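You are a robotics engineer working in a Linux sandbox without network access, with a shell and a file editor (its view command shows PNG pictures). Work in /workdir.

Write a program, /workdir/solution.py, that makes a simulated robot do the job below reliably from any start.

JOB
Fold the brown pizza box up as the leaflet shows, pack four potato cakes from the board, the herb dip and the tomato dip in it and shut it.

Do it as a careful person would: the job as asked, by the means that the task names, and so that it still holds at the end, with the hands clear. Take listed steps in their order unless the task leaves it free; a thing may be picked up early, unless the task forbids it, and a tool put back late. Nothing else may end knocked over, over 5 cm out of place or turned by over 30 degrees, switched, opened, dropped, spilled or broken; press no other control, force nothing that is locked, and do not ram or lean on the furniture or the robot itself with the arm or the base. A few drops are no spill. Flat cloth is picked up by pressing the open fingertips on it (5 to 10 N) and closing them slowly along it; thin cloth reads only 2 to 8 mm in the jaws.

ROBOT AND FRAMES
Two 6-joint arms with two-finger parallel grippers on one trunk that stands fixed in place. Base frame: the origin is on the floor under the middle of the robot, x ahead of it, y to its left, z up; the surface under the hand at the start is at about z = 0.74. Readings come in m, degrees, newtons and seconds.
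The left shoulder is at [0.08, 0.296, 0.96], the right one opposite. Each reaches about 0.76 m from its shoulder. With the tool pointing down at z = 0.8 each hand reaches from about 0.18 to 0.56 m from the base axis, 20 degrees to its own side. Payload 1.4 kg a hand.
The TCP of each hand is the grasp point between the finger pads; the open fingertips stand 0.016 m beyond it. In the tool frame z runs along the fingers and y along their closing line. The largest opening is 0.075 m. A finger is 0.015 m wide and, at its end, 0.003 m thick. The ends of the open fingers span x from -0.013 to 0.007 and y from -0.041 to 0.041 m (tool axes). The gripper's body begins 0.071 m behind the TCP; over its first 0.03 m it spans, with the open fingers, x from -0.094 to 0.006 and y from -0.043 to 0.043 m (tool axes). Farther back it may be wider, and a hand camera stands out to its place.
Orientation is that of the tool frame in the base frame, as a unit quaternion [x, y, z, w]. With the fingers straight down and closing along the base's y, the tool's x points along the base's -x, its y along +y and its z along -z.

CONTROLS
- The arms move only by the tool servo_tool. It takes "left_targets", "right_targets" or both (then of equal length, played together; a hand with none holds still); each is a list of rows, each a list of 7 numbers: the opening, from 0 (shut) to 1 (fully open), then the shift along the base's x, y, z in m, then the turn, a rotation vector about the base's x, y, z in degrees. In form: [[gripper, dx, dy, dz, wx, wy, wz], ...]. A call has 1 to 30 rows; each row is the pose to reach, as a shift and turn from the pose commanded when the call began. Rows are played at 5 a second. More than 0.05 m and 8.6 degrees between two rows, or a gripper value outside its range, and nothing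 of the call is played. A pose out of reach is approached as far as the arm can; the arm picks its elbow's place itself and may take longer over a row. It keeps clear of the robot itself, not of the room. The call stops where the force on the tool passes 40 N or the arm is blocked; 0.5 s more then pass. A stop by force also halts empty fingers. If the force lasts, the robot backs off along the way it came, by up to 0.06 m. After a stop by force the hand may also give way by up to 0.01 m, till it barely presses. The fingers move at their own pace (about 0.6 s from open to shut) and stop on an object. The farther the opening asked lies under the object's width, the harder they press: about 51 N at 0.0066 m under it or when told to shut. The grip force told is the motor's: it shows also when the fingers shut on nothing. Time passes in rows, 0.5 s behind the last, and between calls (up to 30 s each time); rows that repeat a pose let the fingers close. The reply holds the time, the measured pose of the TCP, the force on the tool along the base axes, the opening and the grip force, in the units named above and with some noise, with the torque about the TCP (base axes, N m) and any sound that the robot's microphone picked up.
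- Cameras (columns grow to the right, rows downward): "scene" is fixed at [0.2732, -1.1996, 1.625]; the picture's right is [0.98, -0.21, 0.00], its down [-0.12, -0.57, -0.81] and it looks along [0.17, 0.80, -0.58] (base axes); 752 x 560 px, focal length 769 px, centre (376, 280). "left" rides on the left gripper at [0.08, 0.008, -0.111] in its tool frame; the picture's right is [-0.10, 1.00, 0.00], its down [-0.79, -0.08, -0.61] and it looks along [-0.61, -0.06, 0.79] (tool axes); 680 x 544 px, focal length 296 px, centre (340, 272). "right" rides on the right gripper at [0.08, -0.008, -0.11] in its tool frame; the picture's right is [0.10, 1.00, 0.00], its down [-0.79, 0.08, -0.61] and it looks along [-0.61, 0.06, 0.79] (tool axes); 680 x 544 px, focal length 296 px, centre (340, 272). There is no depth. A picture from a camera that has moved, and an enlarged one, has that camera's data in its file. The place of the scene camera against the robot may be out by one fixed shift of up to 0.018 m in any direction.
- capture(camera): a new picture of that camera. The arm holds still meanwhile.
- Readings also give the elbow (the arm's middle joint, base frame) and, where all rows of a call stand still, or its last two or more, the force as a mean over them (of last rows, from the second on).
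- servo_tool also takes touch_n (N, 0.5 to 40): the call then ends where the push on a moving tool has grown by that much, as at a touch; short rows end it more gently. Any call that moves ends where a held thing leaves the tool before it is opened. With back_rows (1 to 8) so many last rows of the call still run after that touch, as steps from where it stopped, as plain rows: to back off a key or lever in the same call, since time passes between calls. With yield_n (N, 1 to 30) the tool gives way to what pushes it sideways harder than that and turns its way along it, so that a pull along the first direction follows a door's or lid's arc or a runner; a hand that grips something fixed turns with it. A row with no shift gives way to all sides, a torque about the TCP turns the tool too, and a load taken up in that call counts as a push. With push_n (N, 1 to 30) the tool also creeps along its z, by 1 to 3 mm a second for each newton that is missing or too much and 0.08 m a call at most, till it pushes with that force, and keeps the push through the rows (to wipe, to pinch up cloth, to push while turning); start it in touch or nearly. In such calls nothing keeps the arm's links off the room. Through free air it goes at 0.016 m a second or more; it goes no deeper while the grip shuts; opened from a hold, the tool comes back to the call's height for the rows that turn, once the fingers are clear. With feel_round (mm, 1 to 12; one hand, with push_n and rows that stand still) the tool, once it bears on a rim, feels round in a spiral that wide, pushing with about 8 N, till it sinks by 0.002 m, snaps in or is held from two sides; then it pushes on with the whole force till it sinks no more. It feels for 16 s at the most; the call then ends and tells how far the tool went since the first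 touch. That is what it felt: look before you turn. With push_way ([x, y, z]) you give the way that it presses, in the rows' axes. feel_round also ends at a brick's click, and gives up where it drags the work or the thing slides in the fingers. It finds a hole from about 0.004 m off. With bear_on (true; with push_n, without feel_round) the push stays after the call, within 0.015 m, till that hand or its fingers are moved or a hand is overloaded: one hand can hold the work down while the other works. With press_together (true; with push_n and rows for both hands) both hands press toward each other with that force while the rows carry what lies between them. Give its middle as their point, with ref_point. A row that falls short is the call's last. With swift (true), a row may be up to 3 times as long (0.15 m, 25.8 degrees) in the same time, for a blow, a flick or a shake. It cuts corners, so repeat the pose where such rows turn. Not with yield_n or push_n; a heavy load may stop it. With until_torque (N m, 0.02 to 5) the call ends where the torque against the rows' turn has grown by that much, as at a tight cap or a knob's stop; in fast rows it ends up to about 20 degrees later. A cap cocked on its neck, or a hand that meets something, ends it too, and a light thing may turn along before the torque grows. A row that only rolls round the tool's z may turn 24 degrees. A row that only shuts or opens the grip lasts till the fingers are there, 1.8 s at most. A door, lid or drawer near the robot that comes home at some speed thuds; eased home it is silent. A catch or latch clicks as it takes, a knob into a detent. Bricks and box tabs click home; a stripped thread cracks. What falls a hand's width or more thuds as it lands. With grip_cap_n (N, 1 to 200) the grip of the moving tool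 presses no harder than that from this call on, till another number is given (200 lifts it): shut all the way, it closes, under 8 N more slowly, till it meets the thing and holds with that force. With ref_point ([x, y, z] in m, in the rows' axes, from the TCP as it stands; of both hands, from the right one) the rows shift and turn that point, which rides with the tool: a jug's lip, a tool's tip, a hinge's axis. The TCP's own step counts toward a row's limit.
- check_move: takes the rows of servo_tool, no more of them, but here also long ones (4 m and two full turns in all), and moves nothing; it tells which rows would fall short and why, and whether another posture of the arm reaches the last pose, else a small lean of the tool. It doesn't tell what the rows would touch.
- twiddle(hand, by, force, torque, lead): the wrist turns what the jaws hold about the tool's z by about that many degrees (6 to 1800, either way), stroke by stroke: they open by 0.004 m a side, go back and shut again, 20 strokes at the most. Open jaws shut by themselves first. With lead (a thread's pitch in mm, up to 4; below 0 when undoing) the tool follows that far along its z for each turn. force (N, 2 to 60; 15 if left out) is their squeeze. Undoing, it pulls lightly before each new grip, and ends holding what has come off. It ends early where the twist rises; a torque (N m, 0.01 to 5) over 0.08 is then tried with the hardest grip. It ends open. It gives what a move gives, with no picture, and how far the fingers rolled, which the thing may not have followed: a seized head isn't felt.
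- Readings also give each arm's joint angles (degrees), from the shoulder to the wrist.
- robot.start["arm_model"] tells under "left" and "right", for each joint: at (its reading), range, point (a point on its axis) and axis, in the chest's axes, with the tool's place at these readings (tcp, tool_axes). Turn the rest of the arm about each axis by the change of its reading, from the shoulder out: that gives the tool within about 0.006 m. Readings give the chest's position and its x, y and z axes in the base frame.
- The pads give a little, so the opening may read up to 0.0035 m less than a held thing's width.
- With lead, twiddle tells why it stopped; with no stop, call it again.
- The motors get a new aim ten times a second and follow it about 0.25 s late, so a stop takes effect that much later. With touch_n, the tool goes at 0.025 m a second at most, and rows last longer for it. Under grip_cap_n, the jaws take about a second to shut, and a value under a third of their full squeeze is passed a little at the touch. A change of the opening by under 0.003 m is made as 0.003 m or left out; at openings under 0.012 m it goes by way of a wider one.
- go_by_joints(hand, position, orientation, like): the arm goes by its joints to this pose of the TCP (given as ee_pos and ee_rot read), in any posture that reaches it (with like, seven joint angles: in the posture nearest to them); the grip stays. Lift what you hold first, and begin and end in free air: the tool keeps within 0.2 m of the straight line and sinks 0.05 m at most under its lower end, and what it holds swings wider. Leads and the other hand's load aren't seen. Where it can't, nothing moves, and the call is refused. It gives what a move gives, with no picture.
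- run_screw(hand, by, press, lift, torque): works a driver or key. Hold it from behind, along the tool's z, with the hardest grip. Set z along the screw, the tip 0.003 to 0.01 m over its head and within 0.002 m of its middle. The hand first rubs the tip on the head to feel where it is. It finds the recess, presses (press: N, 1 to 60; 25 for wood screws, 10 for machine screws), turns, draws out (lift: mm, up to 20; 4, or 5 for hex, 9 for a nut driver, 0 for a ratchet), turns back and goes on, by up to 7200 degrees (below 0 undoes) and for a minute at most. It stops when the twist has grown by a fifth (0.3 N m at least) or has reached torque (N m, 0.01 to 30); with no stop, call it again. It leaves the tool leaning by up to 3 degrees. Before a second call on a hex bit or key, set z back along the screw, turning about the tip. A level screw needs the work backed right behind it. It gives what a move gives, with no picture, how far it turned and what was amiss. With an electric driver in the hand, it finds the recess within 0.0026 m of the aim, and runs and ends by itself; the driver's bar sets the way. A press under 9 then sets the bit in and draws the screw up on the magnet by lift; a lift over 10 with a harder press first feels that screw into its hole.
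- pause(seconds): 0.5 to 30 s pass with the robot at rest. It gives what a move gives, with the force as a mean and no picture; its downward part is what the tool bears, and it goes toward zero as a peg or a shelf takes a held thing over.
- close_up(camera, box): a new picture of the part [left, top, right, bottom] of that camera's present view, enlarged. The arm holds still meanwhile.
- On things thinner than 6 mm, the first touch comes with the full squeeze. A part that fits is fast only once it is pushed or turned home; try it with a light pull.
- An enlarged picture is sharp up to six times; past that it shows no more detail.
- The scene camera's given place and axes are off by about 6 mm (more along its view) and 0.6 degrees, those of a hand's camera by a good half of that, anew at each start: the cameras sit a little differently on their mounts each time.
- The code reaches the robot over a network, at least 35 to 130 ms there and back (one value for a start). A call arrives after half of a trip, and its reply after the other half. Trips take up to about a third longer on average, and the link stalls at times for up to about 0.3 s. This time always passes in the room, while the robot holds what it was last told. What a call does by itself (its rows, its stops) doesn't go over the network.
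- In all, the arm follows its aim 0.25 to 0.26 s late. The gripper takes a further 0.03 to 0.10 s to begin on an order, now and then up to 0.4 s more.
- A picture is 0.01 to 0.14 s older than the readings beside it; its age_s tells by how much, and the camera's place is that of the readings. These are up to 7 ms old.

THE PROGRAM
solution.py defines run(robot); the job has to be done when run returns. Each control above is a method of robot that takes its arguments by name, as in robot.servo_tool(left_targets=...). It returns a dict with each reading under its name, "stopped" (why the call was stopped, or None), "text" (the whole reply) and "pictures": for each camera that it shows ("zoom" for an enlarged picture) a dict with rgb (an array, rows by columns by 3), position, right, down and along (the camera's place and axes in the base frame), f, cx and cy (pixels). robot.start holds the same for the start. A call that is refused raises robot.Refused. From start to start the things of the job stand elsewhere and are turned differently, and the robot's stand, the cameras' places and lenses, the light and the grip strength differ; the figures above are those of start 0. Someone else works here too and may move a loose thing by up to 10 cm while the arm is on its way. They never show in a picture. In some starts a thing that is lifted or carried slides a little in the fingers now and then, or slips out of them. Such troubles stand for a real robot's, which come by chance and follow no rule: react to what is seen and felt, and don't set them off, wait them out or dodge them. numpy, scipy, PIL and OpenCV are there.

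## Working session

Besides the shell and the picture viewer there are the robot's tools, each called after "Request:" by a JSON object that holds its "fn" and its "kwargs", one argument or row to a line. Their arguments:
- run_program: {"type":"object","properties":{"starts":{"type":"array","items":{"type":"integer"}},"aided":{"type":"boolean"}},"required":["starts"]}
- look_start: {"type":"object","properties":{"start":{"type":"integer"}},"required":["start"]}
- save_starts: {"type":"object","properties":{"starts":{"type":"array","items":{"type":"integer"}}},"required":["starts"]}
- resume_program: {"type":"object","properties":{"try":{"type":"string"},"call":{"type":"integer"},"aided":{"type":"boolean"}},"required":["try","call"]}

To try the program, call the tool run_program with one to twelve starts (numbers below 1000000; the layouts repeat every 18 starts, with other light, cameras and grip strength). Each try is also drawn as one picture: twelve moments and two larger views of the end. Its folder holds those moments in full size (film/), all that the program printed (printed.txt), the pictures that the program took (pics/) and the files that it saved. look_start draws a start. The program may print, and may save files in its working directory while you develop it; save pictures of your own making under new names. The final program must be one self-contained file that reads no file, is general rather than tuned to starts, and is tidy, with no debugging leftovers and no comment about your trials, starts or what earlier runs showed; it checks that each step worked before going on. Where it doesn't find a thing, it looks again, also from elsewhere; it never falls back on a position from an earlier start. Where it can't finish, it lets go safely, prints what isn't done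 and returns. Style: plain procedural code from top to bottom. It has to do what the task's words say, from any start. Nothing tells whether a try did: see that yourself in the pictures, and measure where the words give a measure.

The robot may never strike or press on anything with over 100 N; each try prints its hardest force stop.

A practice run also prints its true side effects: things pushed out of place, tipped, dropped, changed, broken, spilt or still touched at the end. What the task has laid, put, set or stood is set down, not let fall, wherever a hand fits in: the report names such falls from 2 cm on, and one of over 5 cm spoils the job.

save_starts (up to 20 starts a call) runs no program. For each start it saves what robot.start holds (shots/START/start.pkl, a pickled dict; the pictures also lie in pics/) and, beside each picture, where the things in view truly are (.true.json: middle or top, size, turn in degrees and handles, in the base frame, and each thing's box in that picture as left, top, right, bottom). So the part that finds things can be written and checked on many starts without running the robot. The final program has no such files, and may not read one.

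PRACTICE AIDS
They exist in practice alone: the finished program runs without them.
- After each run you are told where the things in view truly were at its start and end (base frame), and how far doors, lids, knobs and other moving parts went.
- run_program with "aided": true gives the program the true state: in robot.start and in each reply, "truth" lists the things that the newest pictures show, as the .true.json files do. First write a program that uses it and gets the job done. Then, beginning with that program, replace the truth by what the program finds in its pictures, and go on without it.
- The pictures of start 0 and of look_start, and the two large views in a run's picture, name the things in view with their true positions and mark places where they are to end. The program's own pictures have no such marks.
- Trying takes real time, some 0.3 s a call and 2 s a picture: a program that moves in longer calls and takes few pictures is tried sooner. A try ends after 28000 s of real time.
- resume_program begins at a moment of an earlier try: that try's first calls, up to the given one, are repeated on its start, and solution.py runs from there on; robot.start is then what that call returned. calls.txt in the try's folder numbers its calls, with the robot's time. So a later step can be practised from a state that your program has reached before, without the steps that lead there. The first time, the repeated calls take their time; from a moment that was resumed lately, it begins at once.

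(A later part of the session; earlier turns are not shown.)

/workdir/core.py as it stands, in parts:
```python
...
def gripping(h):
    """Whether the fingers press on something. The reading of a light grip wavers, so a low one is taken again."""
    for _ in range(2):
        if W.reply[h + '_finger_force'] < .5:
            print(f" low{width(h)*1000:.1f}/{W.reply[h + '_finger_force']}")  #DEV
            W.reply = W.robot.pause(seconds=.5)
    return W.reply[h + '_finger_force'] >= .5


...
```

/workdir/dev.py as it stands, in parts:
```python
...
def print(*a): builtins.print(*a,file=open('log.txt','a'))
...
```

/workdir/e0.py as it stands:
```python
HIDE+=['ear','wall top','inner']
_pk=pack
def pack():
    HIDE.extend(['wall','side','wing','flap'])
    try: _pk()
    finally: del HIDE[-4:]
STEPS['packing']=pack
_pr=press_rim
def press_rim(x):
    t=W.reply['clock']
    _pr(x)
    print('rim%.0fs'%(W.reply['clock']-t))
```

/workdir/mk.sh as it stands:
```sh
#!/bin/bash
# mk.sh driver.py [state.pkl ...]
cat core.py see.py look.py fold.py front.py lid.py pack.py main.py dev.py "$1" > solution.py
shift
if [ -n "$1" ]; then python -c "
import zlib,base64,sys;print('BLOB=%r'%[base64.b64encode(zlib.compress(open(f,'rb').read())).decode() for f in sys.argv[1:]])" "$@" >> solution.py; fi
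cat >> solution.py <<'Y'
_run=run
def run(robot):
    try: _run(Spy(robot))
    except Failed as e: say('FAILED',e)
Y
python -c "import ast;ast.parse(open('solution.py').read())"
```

Request:
{"fn": "run_program", "kwargs": {
  "starts": [117,22,57,83,115,39],
  "aided": true
}}

```text
start 117: the program ran to its end; ended at 850 s after 1019 calls; force stops 0; side effects: none; picture: runs/155_start117/film.png
truly, at the start (base frame, m): brown pizza box middle [0.489, -0.259, 0.741], turned 173.0 degrees; potato cake middle [0.404, 0.014, 0.758], turned 162.0 degrees; brown pizza box inside top [0.489, -0.261, 0.743], turned 173.0 degrees; potato cake middle [0.492, 0.016, 0.758], turned -58.0 degrees; potato cake middle [0.399, 0.1, 0.758], turned 92.0 degrees; potato cake middle [0.486, 0.101, 0.758], turned -128.0 degrees; herb dip middle [0.577, 0.105, 0.761], turned -88.0 degrees; tomato dip middle [0.58, 0.019, 0.761], turned -88.0 degrees; brown pizza box right front ear middle [0.384, -0.118, 0.741], turned to -0.0 degrees (shut 90.0, open 0.0); brown pizza box right side middle [0.368, -0.244, 0.741], turned to 0.0 degrees (shut 90.0, open 0.0); brown pizza box front wall middle [0.505, -0.133, 0.741], turned to -0.0 degrees (shut 90.0, open 0.0); brown pizza box wall top middle [0.509, -0.104, 0.741], turned to -0.0 degrees (shut 90.0, open 0.0); brown pizza box inner wall middle [0.512, -0.076, 0.741], turned to 0.0 degrees (shut 90.0, open 0.0); brown pizza box right back ear middle [0.352, -0.37, 0.741], turned to 0.0 degrees (shut 90.0, open 0.0); brown pizza box back wall middle [0.473, -0.386, 0.741], turned to -0.0 degrees (shut 90.0, open 0.0); board middle [0.49, 0.059, 0.744], turned -88.0 degrees
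truly, at the end (base frame, m): brown pizza box middle [0.489, -0.259, 0.741], turned 173.0 degrees; potato cake middle [0.408, 0.026, 0.758], turned 162.0 degrees; brown pizza box inside top [0.489, -0.261, 0.743], turned 173.0 degrees; potato cake middle [0.412, 0.102, 0.758], turned 94.0 degrees; potato cake middle [0.491, 0.031, 0.758], turned -54.0 degrees; potato cake middle [0.488, 0.117, 0.758], turned -129.0 degrees; herb dip middle [0.577, 0.105, 0.761], turned -88.0 degrees; tomato dip middle [0.58, 0.019, 0.761], turned -88.0 degrees; board middle [0.49, 0.059, 0.744], turned -88.0 degrees; brown pizza box inner wall middle [0.512, -0.076, 0.741], turned to 0.0 degrees (shut 90.0, open 0.0); brown pizza box right lid wing middle [0.346, -0.496, 0.741], turned to 0.0 degrees (shut 90.0, open 0.0); brown pizza box wall top middle [0.509, -0.104, 0.741], turned to -0.0 degrees (shut 90.0, open 0.0); brown pizza box front wall middle [0.505, -0.133, 0.741], turned to -0.0 degrees (shut 90.0, open 0.0); brown pizza box right front ear middle [0.384, -0.118, 0.741], turned to -0.0 degrees (shut 90.0, open 0.0); brown pizza box right back ear middle [0.352, -0.37, 0.741], turned to 0.0 degrees (shut 90.0, open 0.0); brown pizza box lid flap middle [0.443, -0.623, 0.741], turned to 0.0 degrees (shut 90.0, open 0.0)
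truly, parts that move: brown pizza box right front ear turns from 90 (shut) to 0 (open) degrees: -0 at the start, -0 to -0 on the way, -0 at the end; brown pizza box right side turns from 90 (shut) to 0 (open) degrees: 0 at the start, 0 to 0 on the way, 0 at the end; brown pizza box front wall turns from 90 (shut) to 0 (open) degrees: -0 at the start, -0 to -0 on the way, -0 at the end; brown pizza box wall top turns from 90 (shut) to 0 (open) degrees: -0 at the start, -0 to -0 on the way, -0 at the end; brown pizza box inner wall turns from 90 (shut) to 0 (open) degrees: 0 at the start, 0 to 0 on the way, 0 at the end; brown pizza box right back ear turns from 90 (shut) to 0 (open) degrees: 0 at the start, 0 to 0 on the way, 0 at the end; brown pizza box back wall turns from 90 (shut) to 0 (open) degrees: -0 at the start, -0 to -0 on the way, -0 at the end; brown pizza box right lid wing turns from 90 (shut) to 0 (open) degrees: 0 at the start, 0 to 0 on the way, 0 at the end

start 22: the program ran to its end; ended at 900 s after 1020 calls; force stops 0; side effects: none; picture: runs/155_start22/film.png
truly, at the start (base frame, m): brown pizza box middle [0.509, -0.236, 0.741], turned 158.0 degrees; potato cake middle [0.569, 0.151, 0.758], turned -22.0 degrees; brown pizza box inside top [0.509, -0.237, 0.743], turned 158.0 degrees; potato cake middle [0.482, 0.069, 0.758], turned 48.0 degrees; potato cake middle [0.568, 0.065, 0.758], turned -92.0 degrees; potato cake middle [0.481, 0.155, 0.758], turned 118.0 degrees; herb dip middle [0.391, 0.071, 0.761], turned 88.0 degrees; tomato dip middle [0.393, 0.157, 0.761], turned 88.0 degrees; brown pizza box right side middle [0.396, -0.189, 0.741], turned to 0.0 degrees (shut 90.0, open 0.0); board middle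 [0.48, 0.111, 0.744], turned 88.0 degrees; brown pizza box right front ear middle [0.445, -0.071, 0.741], turned to -0.0 degrees (shut 90.0, open 0.0); brown pizza box right back ear middle [0.348, -0.306, 0.741], turned to 0.0 degrees (shut 90.0, open 0.0); brown pizza box front wall middle [0.558, -0.118, 0.741], turned to -0.0 degrees (shut 90.0, open 0.0); brown pizza box wall top middle [0.569, -0.091, 0.741], turned to -0.0 degrees (shut 90.0, open 0.0); brown pizza box back wall middle [0.461, -0.353, 0.741], turned to -0.0 degrees (shut 90.0, open 0.0); brown pizza box inner wall middle [0.58, -0.065, 0.741], turned to 0.0 degrees (shut 90.0, open 0.0)
truly, at the end (base frame, m): brown pizza box middle [0.509, -0.236, 0.741], turned 158.0 degrees; potato cake middle [0.485, 0.088, 0.758], turned 49.0 degrees; brown pizza box inside top [0.509, -0.237, 0.743], turned 158.0 degrees; potato cake middle [0.473, 0.162, 0.758], turned 117.0 degrees; potato cake middle [0.564, 0.077, 0.758], turned -92.0 degrees; potato cake middle [0.554, 0.155, 0.758], turned -25.0 degrees; board middle [0.48, 0.111, 0.744], turned 88.0 degrees; brown pizza box lid flap middle [0.369, -0.574, 0.741], turned to 0.0 degrees (shut 90.0, open 0.0); brown pizza box inner wall middle [0.58, -0.065, 0.741], turned to 0.0 degrees (shut 90.0, open 0.0); brown pizza box right lid wing middle [0.309, -0.426, 0.741], turned to 0.0 degrees (shut 90.0, open 0.0); brown pizza box wall top middle [0.569, -0.091, 0.741], turned to -0.0 degrees (shut 90.0, open 0.0); brown pizza box right front ear middle [0.445, -0.071, 0.741], turned to -0.0 degrees (shut 90.0, open 0.0); brown pizza box lid middle [0.414, -0.466, 0.741], turned to 0.0 degrees (shut 90.0, open 0.0); brown pizza box front wall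 middle [0.558, -0.118, 0.741], turned to -0.0 degrees (shut 90.0, open 0.0); brown pizza box right back ear middle [0.348, -0.306, 0.741], turned to 0.0 degrees (shut 90.0, open 0.0); brown pizza box left lid wing middle [0.517, -0.512, 0.741], turned to 0.0 degrees (shut 90.0, open 0.0)
truly, parts that move: brown pizza box right side turns from 90 (shut) to 0 (open) degrees: 0 at the start, 0 to 0 on the way, 0 at the end; brown pizza box right front ear turns from 90 (shut) to 0 (open) degrees: -0 at the start, -0 to -0 on the way, -0 at the end; brown pizza box right back ear turns from 90 (shut) to 0 (open) degrees: 0 at the start, 0 to 0 on the way, 0 at the end; brown pizza box front wall turns from 90 (shut) to 0 (open) degrees: -0 at the start, -0 to -0 on the way, -0 at the end; brown pizza box wall top turns from 90 (shut) to 0 (open) degrees: -0 at the start, -0 to -0 on the way, -0 at the end; brown pizza box back wall turns from 90 (shut) to 0 (open) degrees: -0 at the start, -0 to -0 on the way, -0 at the end; brown pizza box inner wall turns from 90 (shut) to 0 (open) degrees: 0 at the start, 0 to 0 on the way, 0 at the end; brown pizza box right lid wing turns from 90 (shut) to 0 (open) degrees: 0 at the start, 0 to 0 on the way, 0 at the end

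start 57: the program ran to its end; ended at 882 s after 1015 calls; force stops 0; side effects: none; picture: runs/155_start57/film.png
truly, at the start (base frame, m): brown pizza box middle [0.457, -0.194, 0.741], turned 170.0 degrees; potato cake middle [0.482, 0.121, 0.758], turned -156.0 degrees; brown pizza box inside top [0.457, -0.195, 0.743], turned 170.0 degrees; potato cake middle [0.421, 0.182, 0.758], turned 134.0 degrees; potato cake middle [0.485, 0.242, 0.758], turned -86.0 degrees; potato cake middle [0.546, 0.181, 0.758], turned -16.0 degrees; herb dip middle [0.55, 0.305, 0.761], turned -46.0 degrees; tomato dip middle [0.609, 0.243, 0.761], turned -46.0 degrees; brown pizza box right front ear middle [0.359, -0.047, 0.741], turned to -0.0 degrees (shut 90.0, open 0.0); brown pizza box right side middle [0.337, -0.173, 0.741], turned to 0.0 degrees (shut 90.0, open 0.0); board middle [0.516, 0.213, 0.744], turned -46.0 degrees; brown pizza box front wall middle [0.479, -0.068, 0.741], turned to -0.0 degrees (shut 90.0, open 0.0); brown pizza box wall top middle [0.484, -0.04, 0.741], turned to -0.0 degrees (shut 90.0, open 0.0); brown pizza box inner wall middle [0.489, -0.012, 0.741], turned to 0.0 degrees (shut 90.0, open 0.0); brown pizza box right back ear middle [0.316, -0.298, 0.741], turned to 0.0 degrees (shut 90.0, open 0.0); brown pizza box back wall middle [0.436, -0.319, 0.741], turned to -0.0 degrees (shut 90.0, open 0.0)
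truly, at the end (base frame, m): brown pizza box middle [0.457, -0.194, 0.741], turned 170.0 degrees; potato cake middle [0.478, 0.117, 0.758], turned -157.0 degrees; potato cake middle [0.486, 0.236, 0.758], turned -84.0 degrees; potato cake middle [0.542, 0.178, 0.758], turned -14.0 degrees; herb dip middle [0.55, 0.305, 0.761], turned -46.0 degrees; tomato dip middle [0.609, 0.243, 0.761], turned -46.0 degrees; board middle [0.516, 0.213, 0.744], turned -46.0 degrees; brown pizza box inner wall middle [0.489, -0.012, 0.741], turned to 0.0 degrees (shut 90.0, open 0.0); brown pizza box wall top middle [0.484, -0.04, 0.741], turned to -0.0 degrees (shut 90.0, open 0.0); brown pizza box right lid wing middle [0.304, -0.424, 0.741], turned to 0.0 degrees (shut 90.0, open 0.0); brown pizza box lid flap middle [0.395, -0.555, 0.741], turned to 0.0 degrees (shut 90.0, open 0.0); brown pizza box front wall middle [0.479, -0.068, 0.741], turned to -0.0 degrees (shut 90.0, open 0.0); brown pizza box left front ear middle [0.599, -0.089, 0.741], turned to -0.0 degrees (shut 90.0, open 0.0); brown pizza box lid middle [0.415, -0.439, 0.741], turned to 0.0 degrees (shut 90.0, open 0.0); brown pizza box right front ear middle [0.359, -0.047, 0.741], turned to -0.0 degrees (shut 90.0, open 0.0); brown pizza box right back ear middle [0.316, -0.298, 0.741], turned to 0.0 degrees (shut 90.0, open 0.0)
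truly, parts that move: brown pizza box right front ear turns from 90 (shut) to 0 (open) degrees: -0 at the start, -0 to -0 on the way, -0 at the end; brown pizza box right side turns from 90 (shut) to 0 (open) degrees: 0 at the start, 0 to 0 on the way, 0 at the end; brown pizza box front wall turns from 90 (shut) to 0 (open) degrees: -0 at the start, -0 to -0 on the way, -0 at the end; brown pizza box wall top turns from 90 (shut) to 0 (open) degrees: -0 at the start, -0 to -0 on the way, -0 at the end; brown pizza box inner wall turns from 90 (shut) to 0 (open) degrees: 0 at the start, 0 to 0 on the way, 0 at the end; brown pizza box right back ear turns from 90 (shut) to 0 (open) degrees: 0 at the start, 0 to 0 on the way, 0 at the end; brown pizza box back wall turns from 90 (shut) to 0 (open) degrees: -0 at the start, -0 to -0 on the way, -0 at the end; brown pizza box right lid wing turns from 90 (shut) to 0 (open) degrees: 0 at the start, 0 to 0 on the way, 0 at the end

start 83: the program ran to its end; ended at 921 s after 1018 calls; force stops 0; side effects: none; picture: runs/155_start83/film.png
truly, at the start (base frame, m): brown pizza box middle [0.523, -0.253, 0.741], turned 150.0 degrees; potato cake middle [0.617, 0.015, 0.758], turned -104.0 degrees; brown pizza box inside top [0.522, -0.254, 0.743], turned 150.0 degrees; potato cake middle [0.551, 0.121, 0.758], turned 106.0 degrees; potato cake middle [0.636, 0.099, 0.758], turned -34.0 degrees; potato cake middle [0.533, 0.037, 0.758], turned 36.0 degrees; herb dip middle [0.444, 0.058, 0.761], turned 76.0 degrees; tomato dip middle [0.465, 0.142, 0.761], turned 76.0 degrees; brown pizza box right side middle [0.417, -0.191, 0.741], turned to 0.0 degrees (shut 90.0, open 0.0); brown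 pizza box right front ear middle [0.482, -0.081, 0.741], turned to -0.0 degrees (shut 90.0, open 0.0); brown pizza box right back ear middle [0.354, -0.301, 0.741], turned to 0.0 degrees (shut 90.0, open 0.0); brown pizza box front wall middle [0.587, -0.143, 0.741], turned to -0.0 degrees (shut 90.0, open 0.0); brown pizza box back wall middle [0.459, -0.363, 0.741], turned to -0.0 degrees (shut 90.0, open 0.0); brown pizza box wall top middle [0.602, -0.118, 0.741], turned to -0.0 degrees (shut 90.0, open 0.0); brown pizza box right lid wing middle [0.299, -0.414, 0.741], turned to 0.0 degrees (shut 90.0, open 0.0); board middle [0.54, 0.079, 0.744], turned 76.0 degrees
truly, at the end (base frame, m): brown pizza box middle [0.523, -0.253, 0.741], turned 150.0 degrees; potato cake middle [0.529, 0.052, 0.758], turned 44.0 degrees; brown pizza box inside top [0.522, -0.254, 0.743], turned 150.0 degrees; potato cake middle [0.546, 0.125, 0.758], turned 106.0 degrees; potato cake middle [0.615, 0.011, 0.758], turned -101.0 degrees; potato cake middle [0.631, 0.097, 0.758], turned -33.0 degrees; herb dip middle [0.444, 0.058, 0.761], turned 76.0 degrees; tomato dip middle [0.465, 0.142, 0.761], turned 76.0 degrees; board middle [0.54, 0.078, 0.744], turned 76.0 degrees; brown pizza box inner wall middle [0.616, -0.093, 0.741], turned to 0.0 degrees (shut 90.0, open 0.0); brown pizza box lid flap middle [0.338, -0.569, 0.741], turned to 0.0 degrees (shut 90.0, open 0.0); brown pizza box wall top middle [0.602, -0.118, 0.741], turned to -0.0 degrees (shut 90.0, open 0.0); brown pizza box right front ear middle [0.482, -0.081, 0.741], turned to -0.0 degrees (shut 90.0, open 0.0); brown pizza box front wall middle [0.587, -0.143, 0.741], turned to -0.0 degrees (shut 90.0,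 open 0.0); brown pizza box right lid wing middle [0.299, -0.414, 0.741], turned to 0.0 degrees (shut 90.0, open 0.0); brown pizza box lid middle [0.397, -0.468, 0.741], turned to -0.0 degrees (shut 90.0, open 0.0)
truly, parts that move: brown pizza box right side turns from 90 (shut) to 0 (open) degrees: 0 at the start, 0 to 0 on the way, 0 at the end; brown pizza box right front ear turns from 90 (shut) to 0 (open) degrees: -0 at the start, -0 to -0 on the way, -0 at the end; brown pizza box right back ear turns from 90 (shut) to 0 (open) degrees: 0 at the start, 0 to 0 on the way, 0 at the end; brown pizza box front wall turns from 90 (shut) to 0 (open) degrees: -0 at the start, -0 to -0 on the way, -0 at the end; brown pizza box back wall turns from 90 (shut) to 0 (open) degrees: -0 at the start, -0 to -0 on the way, -0 at the end; brown pizza box wall top turns from 90 (shut) to 0 (open) degrees: -0 at the start, -0 to -0 on the way, -0 at the end; brown pizza box right lid wing turns from 90 (shut) to 0 (open) degrees: 0 at the start, 0 to 0 on the way, 0 at the end; brown pizza box lid flap turns from 90 (shut) to 0 (open) degrees: 0 at the start, 0 to 0 on the way, 0 at the end

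start 115: the program ran to its end; ended at 881 s after 1036 calls; force stops 0; side effects: none; picture: runs/155_start115/film.png
truly, at the start (base frame, m): brown pizza box middle [0.503, -0.127, 0.741], turned 165.0 degrees; potato cake middle [0.532, 0.292, 0.758], turned 98.0 degrees; brown pizza box inside top [0.502, -0.129, 0.743], turned 165.0 degrees; potato cake middle [0.503, 0.211, 0.758], turned 28.0 degrees; potato cake middle [0.584, 0.178, 0.758], turned -112.0 degrees; potato cake middle [0.614, 0.259, 0.758], turned -42.0 degrees; herb dip middle [0.418, 0.243, 0.761], turned 68.0 degrees; tomato dip middle [0.45, 0.323, 0.761], turned 68.0 degrees; brown pizza box right side middle [0.384, -0.096, 0.741], turned to 0.0 degrees (shut 90.0, open 0.0); board middle [0.516, 0.251, 0.744], turned 68.0 degrees; brown pizza box right front ear middle [0.417, 0.027, 0.741], turned to -0.0 degrees (shut 90.0, open 0.0); brown pizza box right back ear middle [0.352, -0.218, 0.741], turned to 0.0 degrees (shut 90.0, open 0.0); brown pizza box front wall middle [0.535, -0.004, 0.741], turned to -0.0 degrees (shut 90.0, open 0.0); brown pizza box back wall middle [0.47, -0.25, 0.741], turned to -0.0 degrees (shut 90.0, open 0.0); brown pizza box right lid wing middle [0.329, -0.343, 0.741], turned to 0.0 degrees (shut 90.0, open 0.0); brown pizza box wall top middle [0.543, 0.024, 0.741], turned to -0.0 degrees (shut 90.0, open 0.0)
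truly, at the end (base frame, m): brown pizza box middle [0.503, -0.127, 0.741], turned 165.0 degrees; potato cake middle [0.511, 0.229, 0.758], turned 35.0 degrees; brown pizza box inside top [0.502, -0.129, 0.743], turned 165.0 degrees; potato cake middle [0.529, 0.293, 0.758], turned 101.0 degrees; potato cake middle [0.584, 0.202, 0.758], turned -111.0 degrees; potato cake middle [0.619, 0.263, 0.758], turned -46.0 degrees; herb dip middle [0.418, 0.243, 0.761], turned 68.0 degrees; tomato dip middle [0.45, 0.323, 0.761], turned 68.0 degrees; board middle [0.516, 0.251, 0.744], turned 68.0 degrees; brown pizza box inner wall middle [0.55, 0.051, 0.741], turned to 0.0 degrees (shut 90.0, open 0.0); brown pizza box wall top middle [0.543, 0.024, 0.741], turned to -0.0 degrees (shut 90.0, open 0.0); brown pizza box lid flap middle [0.409, -0.482, 0.741], turned to 0.0 degrees (shut 90.0, open 0.0); brown pizza box front wall middle [0.535, -0.004, 0.741], turned to -0.0 degrees (shut 90.0, open 0.0); brown pizza box right lid wing middle [0.329, -0.343, 0.741], turned to 0.0 degrees (shut 90.0, open 0.0); brown pizza box left front ear middle [0.653, -0.035, 0.741], turned to -0.0 degrees (shut 90.0, open 0.0); brown pizza box right front ear middle [0.417, 0.027, 0.741], turned to -0.0 degrees (shut 90.0, open 0.0)
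truly, parts that move: brown pizza box right side turns from 90 (shut) to 0 (open) degrees: 0 at the start, 0 to 0 on the way, 0 at the end; brown pizza box right front ear turns from 90 (shut) to 0 (open) degrees: -0 at the start, -0 to -0 on the way, -0 at the end; brown pizza box right back ear turns from 90 (shut) to 0 (open) degrees: 0 at the start, 0 to 0 on the way, 0 at the end; brown pizza box front wall turns from 90 (shut) to 0 (open) degrees: -0 at the start, -0 to -0 on the way, -0 at the end; brown pizza box back wall turns from 90 (shut) to 0 (open) degrees: -0 at the start, -0 to -0 on the way, -0 at the end; brown pizza box right lid wing turns from 90 (shut) to 0 (open) degrees: 0 at the start, 0 to 0 on the way, 0 at the end; brown pizza box wall top turns from 90 (shut) to 0 (open) degrees: -0 at the start, -0 to -0 on the way, -0 at the end; brown pizza box lid flap turns from 90 (shut) to 0 (open) degrees: 0 at the start, 0 to 0 on the way, 0 at the end

start 39: the program ran to its end; ended at 896 s after 1007 calls; force stops 0; side effects: none; picture: runs/155_start39/film.png
truly, at the start (base frame, m): brown pizza box middle [0.457, -0.194, 0.741], turned 170.0 degrees; potato cake middle [0.482, 0.121, 0.758], turned -156.0 degrees; brown pizza box inside top [0.457, -0.195, 0.743], turned 170.0 degrees; potato cake middle [0.421, 0.182, 0.758], turned 134.0 degrees; potato cake middle [0.485, 0.242, 0.758], turned -86.0 degrees; potato cake middle [0.546, 0.181, 0.758], turned -16.0 degrees; herb dip middle [0.55, 0.305, 0.761], turned -46.0 degrees; tomato dip middle [0.609, 0.243, 0.761], turned -46.0 degrees; brown pizza box right front ear middle [0.359, -0.047, 0.741], turned to -0.0 degrees (shut 90.0, open 0.0);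 brown pizza box right side middle [0.337, -0.173, 0.741], turned to 0.0 degrees (shut 90.0, open 0.0); board middle [0.516, 0.213, 0.744], turned -46.0 degrees; brown pizza box front wall middle [0.479, -0.068, 0.741], turned to -0.0 degrees (shut 90.0, open 0.0); brown pizza box wall top middle [0.484, -0.04, 0.741], turned to -0.0 degrees (shut 90.0, open 0.0); brown pizza box inner wall middle [0.489, -0.012, 0.741], turned to 0.0 degrees (shut 90.0, open 0.0); brown pizza box right back ear middle [0.316, -0.298, 0.741], turned to 0.0 degrees (shut 90.0, open 0.0); brown pizza box back wall middle [0.436, -0.319, 0.741], turned to -0.0 degrees (shut 90.0, open 0.0)
truly, at the end (base frame, m): brown pizza box middle [0.457, -0.194, 0.741], turned 170.0 degrees; potato cake middle [0.426, 0.178, 0.758], turned 133.0 degrees; brown pizza box inside top [0.457, -0.195, 0.743], turned 170.0 degrees; potato cake middle [0.478, 0.124, 0.758], turned -157.0 degrees; potato cake middle [0.477, 0.209, 0.758], turned -87.0 degrees; potato cake middle [0.543, 0.188, 0.758], turned -16.0 degrees; herb dip middle [0.55, 0.305, 0.761], turned -46.0 degrees; tomato dip middle [0.609, 0.243, 0.761], turned -46.0 degrees; board middle [0.516, 0.213, 0.744], turned -46.0 degrees; brown pizza box inner wall middle [0.489, -0.012, 0.741], turned to 0.0 degrees (shut 90.0, open 0.0); brown pizza box right lid wing middle [0.304, -0.424, 0.741], turned to 0.0 degrees (shut 90.0, open 0.0); brown pizza box wall top middle [0.484, -0.04, 0.741], turned to -0.0 degrees (shut 90.0, open 0.0); brown pizza box lid flap middle [0.395, -0.555, 0.741], turned to 0.0 degrees (shut 90.0, open 0.0); brown pizza box front wall middle [0.479, -0.068, 0.741], turned to -0.0 degrees (shut 90.0, open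 0.0); brown pizza box lid middle [0.415, -0.439, 0.741], turned to 0.0 degrees (shut 90.0, open 0.0); brown pizza box left front ear middle [0.599, -0.089, 0.741], turned to -0.0 degrees (shut 90.0, open 0.0)
truly, parts that move: brown pizza box right front ear turns from 90 (shut) to 0 (open) degrees: -0 at the start, -0 to -0 on the way, -0 at the end; brown pizza box right side turns from 90 (shut) to 0 (open) degrees: 0 at the start, 0 to 0 on the way, 0 at the end; brown pizza box front wall turns from 90 (shut) to 0 (open) degrees: -0 at the start, -0 to -0 on the way, -0 at the end; brown pizza box wall top turns from 90 (shut) to 0 (open) degrees: -0 at the start, -0 to -0 on the way, -0 at the end; brown pizza box inner wall turns from 90 (shut) to 0 (open) degrees: 0 at the start, 0 to 0 on the way, 0 at the end; brown pizza box right back ear turns from 90 (shut) to 0 (open) degrees: 0 at the start, 0 to 0 on the way, 0 at the end; brown pizza box back wall turns from 90 (shut) to 0 (open) degrees: -0 at the start, -0 to -0 on the way, -0 at the end; brown pizza box right lid wing turns from 90 (shut) to 0 (open) degrees: 0 at the start, 0 to 0 on the way, 0 at the end
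```

```bash
cd /workdir && cat > gs.py <<'P'
import sys,glob,re,numpy as np
G=[];C=[];T=[]
for f in sorted(glob.glob(f'runs/{sys.argv[1]}*/log.txt')):
    L=open(f).read().split('\n');last=None
    ev=[]
    for i,l in enumerate(L):
        if m:=re.match(r'g(.)([\d.]+)/([\d.]+)',l):
            last=m[1]
            if last=='c': G.append((float(m[2]),float(m[3])))
        elif m:=re.match(r' c([\d.]+)/([\d.]+)',l):
            if last=='c': C.append((float(m[1]),float(m[2])))
        elif m:=re.match(r'T d(\d+),t(\d+)',l): T.append((int(m[1]),int(m[2])))
        if l.startswith((' low','Hitch','E ','FAILED')): ev.append(f'[{i}]'+l.strip()[:70])
    print(f.split('/')[1],'stops',sum('left the tool' in l for l in L),'misses',sum('miss' in l for l in L),*ev)
for n,v in (('grip',G),('carry',C),('end',T)):
    if v: print(n,len(v),np.percentile(np.array(v),[0,1,5,50,95,100],axis=0).T.round(1).tolist())
P
python gs.py 155
```

```text
155_start115 stops 23 misses 14 [7]low44.8/0.3 [130]low44.0/0.3 [153]low44.0/0.2 [156]low44.0/0.4 [189]E 96 [0.1 0.1 0.2 0.2]
155_start117 stops 24 misses 0 [142]low44.3/0.4 [173]E 96 [0.1 0.1 0.2 0.2]
155_start22 stops 24 misses 2 [174]E 96 [0.1 0.2 0.2 0.2]
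155_start39 stops 23 misses 0 [103]Hitch in cycle: the cake is not where it was [168]E 96 [0.1 0.1 0.2 0.2]
155_start57 stops 24 misses 0 [172]E 96 [0.1 0.1 0.2 0.2]
155_start83 stops 21 misses 7 [176]E 96 [0.  0.1 0.2 0.2]
grip 143 [[42.9, 42.9, 43.7, 44.4, 44.4, 44.9], [0.5, 0.6, 0.9, 1.7, 2.3, 3.3]]
carry 429 [[42.9, 42.9, 43.7, 44.4, 44.4, 45.1], [0.2, 0.4, 0.8, 1.7, 2.5, 3.6]]
end 143 [[0.0, 0.0, 1.0, 2.0, 5.0, 7.0], [0.0, 0.0, 0.0, 0.0, 0.0, 0.0]]
```

```bash
cd /workdir && sed -n '4,16p;124,134p;148,160p' runs/155_start115/log.txt | cut -c1-110; grep -h "left the tool" runs/155*/log.txt | grep -oE "row [0-9]+" | sort | uniq -c; grep -h miss runs/155*/log.txt | tr '\n' ' '
```

```text
stock 3 c86,-327:94 c1,-316:84 c-8,-400:79 c80,-412:63 h177,-337:91 t167,-421:71
119 EXTRA ['stopped in row 3 (left hand): the held thing left the tool; the commanded pose is now the measured
gc44.4/0.5
 c44.8/0.3
 low44.8/0.3
 c44.4/1.0
 c44.8/1.4
held p s16 f0 z5 h9 t0 w44.4 85,-329
T d2,t0
144 EXTRA ['stopped in row 3 (left hand): the held thing left the tool; the commanded pose is now the measured
gc44.0/2.1
 c44.0/2.0
 c44.0/1.7
 c42.9/1.4
 c42.9/1.1
held p s23 f2 z8 h12 t1 w42.9 -14,-408
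T d5,t0
634 EXTRA ['stopped in row 3 (left hand): the held thing left the tool; the commanded pose is now the measured
gc44.0/0.7
 c44.0/0.3
 low44.0/0.3
 c44.0/0.5
 c44.0/0.8
held p s16 f-1 z2 h5 t0 w44.0 88,-346
held p s18 f-4 z2 h6 t0 w44.4 4,-333
T d4,t0
  miss 4,-4,5
711 EXTRA ['stopped in row 3 (left hand): the held thing left the tool; the commanded pose is now the measured
gc44.0/0.6
 c44.0/0.2
 low44.0/0.2
 c44.0/0.9
 c44.0/0.4
 low44.0/0.4
held p s24 f-1 z6 h9 t0 w44.0 -14,-407
T d3,t0
766 EXTRA ['stopped in row 4 (left hand): the held thing left the tool; the commanded pose is now the measured
     11 row 2
     74 row 3
     53 row 4
      1 row 5
  miss 2,-1,6   miss 4,1,4   miss 5,-1,5   miss -4,0,-4   miss 8,1,6   miss 0,0,-4   miss 2,0,4   miss 2,1,4   miss 5,-3,6   miss 5,-1,5   miss -6,0,-5   miss 4,-4,5   miss 5,-1,5   miss 3,-3,4   miss 3,0,5   miss 3,0,5   miss 4,0,4   miss 4,-1,4   miss 3,1,5   miss 4,1,5   miss 3,0,5   miss 3,0,5   miss 2,0,4 
```

```bash
cd /workdir && sed -i "s/_finger_force'\] < .5:/_finger_force'] < .35:/; s/_finger_force'\] >= .5/_finger_force'] > .35/" core.py && sed -n '/^def gripping/,/^def adopt/p' core.py && ./mk.sh e0.py
```

```text
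def gripping(h):
    """Whether the fingers press on something. The reading of a light grip wavers, so a low one is taken again."""
    for _ in range(2):
        if W.reply[h + '_finger_force'] < .35:
            print(f" low{width(h)*1000:.1f}/{W.reply[h + '_finger_force']}")  #DEV
            W.reply = W.robot.pause(seconds=.5)
    return W.reply[h + '_finger_force'] > .35


def adopt(h):
```

Request:
{"fn": "run_program", "kwargs": {
  "starts": [117,118,119,120,121,122,123,125,126,127,128,129],
  "aided": true
}}

```text
start 117: the program crashed; ended at 407 s after 283 calls; force stops 1, the hardest at 40 N; side effects: cake box is still touched; picture: runs/156_start117/film.png
truly, at the start (base frame, m): brown pizza box middle [0.489, -0.259, 0.741], turned 173.0 degrees; potato cake middle [0.404, 0.014, 0.758], turned 162.0 degrees; brown pizza box inside top [0.489, -0.261, 0.743], turned 173.0 degrees; potato cake middle [0.492, 0.016, 0.758], turned -58.0 degrees; potato cake middle [0.399, 0.1, 0.758], turned 92.0 degrees; potato cake middle [0.486, 0.101, 0.758], turned -128.0 degrees; herb dip middle [0.577, 0.105, 0.761], turned -88.0 degrees; tomato dip middle [0.58, 0.019, 0.761], turned -88.0 degrees; brown pizza box right front ear middle [0.384, -0.118, 0.741], turned to -0.0 degrees (shut 90.0, open 0.0); brown pizza box right side middle [0.368, -0.244, 0.741], turned to 0.0 degrees (shut 90.0, open 0.0); brown pizza box front wall middle [0.505, -0.133, 0.741], turned to -0.0 degrees (shut 90.0, open 0.0); brown pizza box wall top middle [0.509, -0.104, 0.741], turned to -0.0 degrees (shut 90.0, open 0.0); brown pizza box inner wall middle [0.512, -0.076, 0.741], turned to 0.0 degrees (shut 90.0, open 0.0); brown pizza box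 right back ear middle [0.352, -0.37, 0.741], turned to 0.0 degrees (shut 90.0, open 0.0); brown pizza box back wall middle [0.473, -0.386, 0.741], turned to -0.0 degrees (shut 90.0, open 0.0); board middle [0.49, 0.059, 0.744], turned -88.0 degrees
truly, at the end (base frame, m): brown pizza box middle [0.42, -0.292, 0.741], turned 180.0 degrees; potato cake middle [0.404, 0.014, 0.758], turned 162.0 degrees; brown pizza box inside top [0.42, -0.294, 0.743], turned 180.0 degrees; potato cake middle [0.492, 0.016, 0.758], turned -58.0 degrees; potato cake middle [0.399, 0.1, 0.758], turned 92.0 degrees; potato cake middle [0.486, 0.101, 0.758], turned -128.0 degrees; herb dip middle [0.577, 0.105, 0.761], turned -88.0 degrees; tomato dip middle [0.58, 0.019, 0.761], turned -88.0 degrees; brown pizza box right side middle [0.313, -0.292, 0.765], turned to 65.9 degrees (shut 90.0, open 0.0); brown pizza box right back ear middle [0.312, -0.419, 0.765], turned to 0.1 degrees (shut 90.0, open 0.0); brown pizza box back wall middle [0.419, -0.42, 0.741], turned to 0.1 degrees (shut 90.0, open 0.0); brown pizza box right front ear middle [0.313, -0.165, 0.765], turned to -0.3 degrees (shut 90.0, open 0.0); brown pizza box front wall middle [0.42, -0.165, 0.742], turned to 0.1 degrees (shut 90.0, open 0.0); brown pizza box left side middle [0.542, -0.293, 0.742], turned to 0.2 degrees (shut 90.0, open 0.0); brown pizza box right lid wing middle [0.307, -0.545, 0.742], turned to 0.1 degrees (shut 90.0, open 0.0); brown pizza box wall top middle [0.42, -0.136, 0.742], turned to 3.8 degrees (shut 90.0, open 0.0)
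truly, parts that move: brown pizza box right front ear turns from 90 (shut) to 0 (open) degrees: -0 at the start, -0.3 to 0.2 on the way, -0.3 at the end; brown pizza box right side turns from 90 (shut) to 0 (open) degrees: 0 at the start, 0 to 129.5 on the way, 65.9 at the end; brown pizza box front wall turns from 90 (shut) to 0 (open) degrees: -0 at the start, -1 to 0.4 on the way, 0.1 at the end; brown pizza box wall top turns from 90 (shut) to 0 (open) degrees: -0 at the start, -0 to 14.5 on the way, 3.8 at the end; brown pizza box inner wall turns from 90 (shut) to 0 (open) degrees: 0 at the start, -0.9 to 53.1 on the way, 21.7 at the end; brown pizza box right back ear turns from 90 (shut) to 0 (open) degrees: 0 at the start, 0 to 0.1 on the way, 0.1 at the end; brown pizza box back wall turns from 90 (shut) to 0 (open) degrees: -0 at the start, -0 to 0.3 on the way, 0.1 at the end; brown pizza box right lid wing turns from 90 (shut) to 0 (open) degrees: 0 at the start, 0 to 0.1 on the way, 0.1 at the end
food 82; Traceback (most recent call last):
  File "<frozen runpy>", line 203, in _run_module_as_main
  File "<frozen runpy>", line 88, in _run_code
  File "solution.py", line 1773, in run
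    try: _run(Spy(robot))
         ~~~~^^^^^^^^^^^^
  File "solution.py", line 1638, in run
    carry_out(STEPS[to_do[0]])
    ~~~~~~~~~^^^^^^^^^^^^^^^^^
  File "solution.py", line 1625, in carry_out
    if try_to(step):
       ~~~~~~^^^^^^
  File "solution.py", line 810, in try_to
    step(*args)
    ~~~~^^^^^^^
  File "solution.py", line 1587, in fold_sides
    raise_flap(name, y, 80.5, 74)
    ~~~~~~~~~~^^^^^^^^^^^^^^^^^^^
  File "solution.py", line 1019, in raise_flap
    smooth = try_to(turn_over, s) if name == 'far side' else try_to(fold_over, s, inside, (158 if is_side else 168) if inside > .037 else 137)
                                                             ~~~~~~^^^^^^^^^^^^^^^^^^^^^^^^^^^^^^^^^^^^^^^^^^^^^^^^^^^^^^^^^^^^^^^^^^^^^^^^^^^
  File "solution.py", line 810, in try_to
    step(*args)
    ~~~~^^^^^^^
  File "solution.py", line 969, in fold_over
    easing = [pose(*straddle(s, landed, a), drawn=drawn(goal), push=-np.interp(a, (90, goal), (8, press)) * UP, turn=6.5)
                    ~~~~~~~~^^^^^^^^^^^^^^
  File "solution.py", line 1462, in straddle
    aim = item.at
          ^^^^^^^
AttributeError: 'types.SimpleNamespace' object has no attribute 'at'

start 118: the program crashed; ended at 377 s after 249 calls; force stops 0; side effects: cake box is still touched; picture: runs/156_start118/film.png
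truly, at the start (base frame, m): brown pizza box middle [0.489, -0.244, 0.741], turned 161.0 degrees; potato cake middle [0.381, 0.143, 0.758], turned 165.0 degrees; brown pizza box inside top [0.488, -0.245, 0.743], turned 161.0 degrees; potato cake middle [0.444, 0.085, 0.758], turned 95.0 degrees; potato cake middle [0.506, 0.146, 0.758], turned -45.0 degrees; potato cake middle [0.443, 0.205, 0.758], turned 25.0 degrees; herb dip middle [0.38, 0.019, 0.761], turned 135.0 degrees; tomato dip middle [0.319, 0.08, 0.761], turned 135.0 degrees; brown pizza box right front ear middle [0.414, -0.084, 0.741], turned to -0.0 degrees (shut 90.0, open 0.0); brown pizza box right side middle [0.373, -0.205, 0.741], turned to 0.0 degrees (shut 90.0, open 0.0); brown pizza box right back ear middle [0.333, -0.325, 0.741], turned to 0.0 degrees (shut 90.0, open 0.0); board middle [0.412, 0.112, 0.744], turned 135.0 degrees; brown pizza box front wall middle [0.53, -0.123, 0.741], turned to -0.0 degrees (shut 90.0, open 0.0); brown pizza box wall top middle [0.539, -0.096, 0.741], turned to -0.0 degrees (shut 90.0, open 0.0); brown pizza box inner wall middle [0.548, -0.069, 0.741], turned to 0.0 degrees (shut 90.0, open 0.0); brown pizza box back wall middle [0.449, -0.364, 0.741], turned to -0.0 degrees (shut 90.0, open 0.0)
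truly, at the end (base frame, m): brown pizza box middle [0.416, -0.287, 0.741], turned -178.0 degrees; potato cake middle [0.381, 0.143, 0.758], turned 165.0 degrees; brown pizza box inside top [0.416, -0.289, 0.743], turned -178.0 degrees; potato cake middle [0.444, 0.085, 0.758], turned 95.0 degrees; potato cake middle [0.506, 0.146, 0.758], turned -45.0 degrees; potato cake middle [0.443, 0.205, 0.758], turned 25.0 degrees; herb dip middle [0.38, 0.019, 0.761], turned 135.0 degrees; tomato dip middle [0.319, 0.08, 0.761], turned 135.0 degrees; brown pizza box right side middle [0.309, -0.29, 0.765], turned to 66.4 degrees (shut 90.0, open 0.0); brown pizza box right back ear middle [0.313, -0.417, 0.765], turned to 0.3 degrees (shut 90.0, open 0.0); brown pizza box back wall middle [0.42, -0.414, 0.741], turned to 0.1 degrees (shut 90.0, open 0.0); brown pizza box right front ear middle [0.306, -0.163, 0.765], turned to 0.1 degrees (shut 90.0, open 0.0); brown pizza box front wall middle [0.413, -0.16, 0.742], turned to 0.1 degrees (shut 90.0, open 0.0); brown pizza box left side middle [0.538, -0.284, 0.742], turned to 0.2 degrees (shut 90.0, open 0.0); brown pizza box wall top middle [0.412, -0.131, 0.742], turned to 1.8 degrees (shut 90.0, open 0.0); brown pizza box right lid wing middle [0.311, -0.543, 0.742], turned to 0.1 degrees (shut 90.0, open 0.0)
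truly, parts that move: brown pizza box right front ear turns from 90 (shut) to 0 (open) degrees: -0 at the start, -0 to 0.2 on the way, 0.1 at the end; brown pizza box right side turns from 90 (shut) to 0 (open) degrees: 0 at the start, 0 to 128 on the way, 66.4 at the end; brown pizza box right back ear turns from 90 (shut) to 0 (open) degrees: 0 at the start, 0 to 0.3 on the way, 0.3 at the end; brown pizza box front wall turns from 90 (shut) to 0 (open) degrees: -0 at the start, -0.9 to 0.3 on the way, 0.1 at the end; brown pizza box wall top turns from 90 (shut) to 0 (open) degrees: -0 at the start, -0 to 11.5 on the way, 1.8 at the end; brown pizza box inner wall turns from 90 (shut) to 0 (open) degrees: 0 at the start, 0 to 60.4 on the way, 26.5 at the end; brown pizza box back wall turns from 90 (shut) to 0 (open) degrees: -0 at the start, -0 to 0.2 on the way, 0.1 at the end; brown pizza box right lid wing turns from 90 (shut) to 0 (open) degrees: 0 at the start, 0 to 0.1 on the way, 0.1 at the end
food 79; Traceback (most recent call last):
  File "<frozen runpy>", line 203, in _run_module_as_main
  File "<frozen runpy>", line 88, in _run_code
  File "solution.py", line 1773, in run
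    try: _run(Spy(robot))
         ~~~~^^^^^^^^^^^^
  File "solution.py", line 1638, in run
    carry_out(STEPS[to_do[0]])
    ~~~~~~~~~^^^^^^^^^^^^^^^^^
  File "solution.py", line 1625, in carry_out
    if try_to(step):
       ~~~~~~^^^^^^
  File "solution.py", line 810, in try_to
    step(*args)
    ~~~~^^^^^^^
  File "solution.py", line 1587, in fold_sides
    raise_flap(name, y, 80.5, 74)
    ~~~~~~~~~~^^^^^^^^^^^^^^^^^^^
  File "solution.py", line 1019, in raise_flap
    smooth = try_to(turn_over, s) if name == 'far side' else try_to(fold_over, s, inside, (158 if is_side else 168) if inside > .037 else 137)
                                                             ~~~~~~^^^^^^^^^^^^^^^^^^^^^^^^^^^^^^^^^^^^^^^^^^^^^^^^^^^^^^^^^^^^^^^^^^^^^^^^^^^
  File "solution.py", line 810, in try_to
    step(*args)
    ~~~~^^^^^^^
  File "solution.py", line 969, in fold_over
    easing = [pose(*straddle(s, landed, a), drawn=drawn(goal), push=-np.interp(a, (90, goal), (8, press)) * UP, turn=6.5)
                    ~~~~~~~~^^^^^^^^^^^^^^
  File "solution.py", line 1462, in straddle
    aim = item.at
          ^^^^^^^
AttributeError: 'types.SimpleNamespace' object has no attribute 'at'

start 119: the program crashed; ended at 367 s after 251 calls; force stops 0; side effects: cake box is still touched; picture: runs/156_start119/film.png
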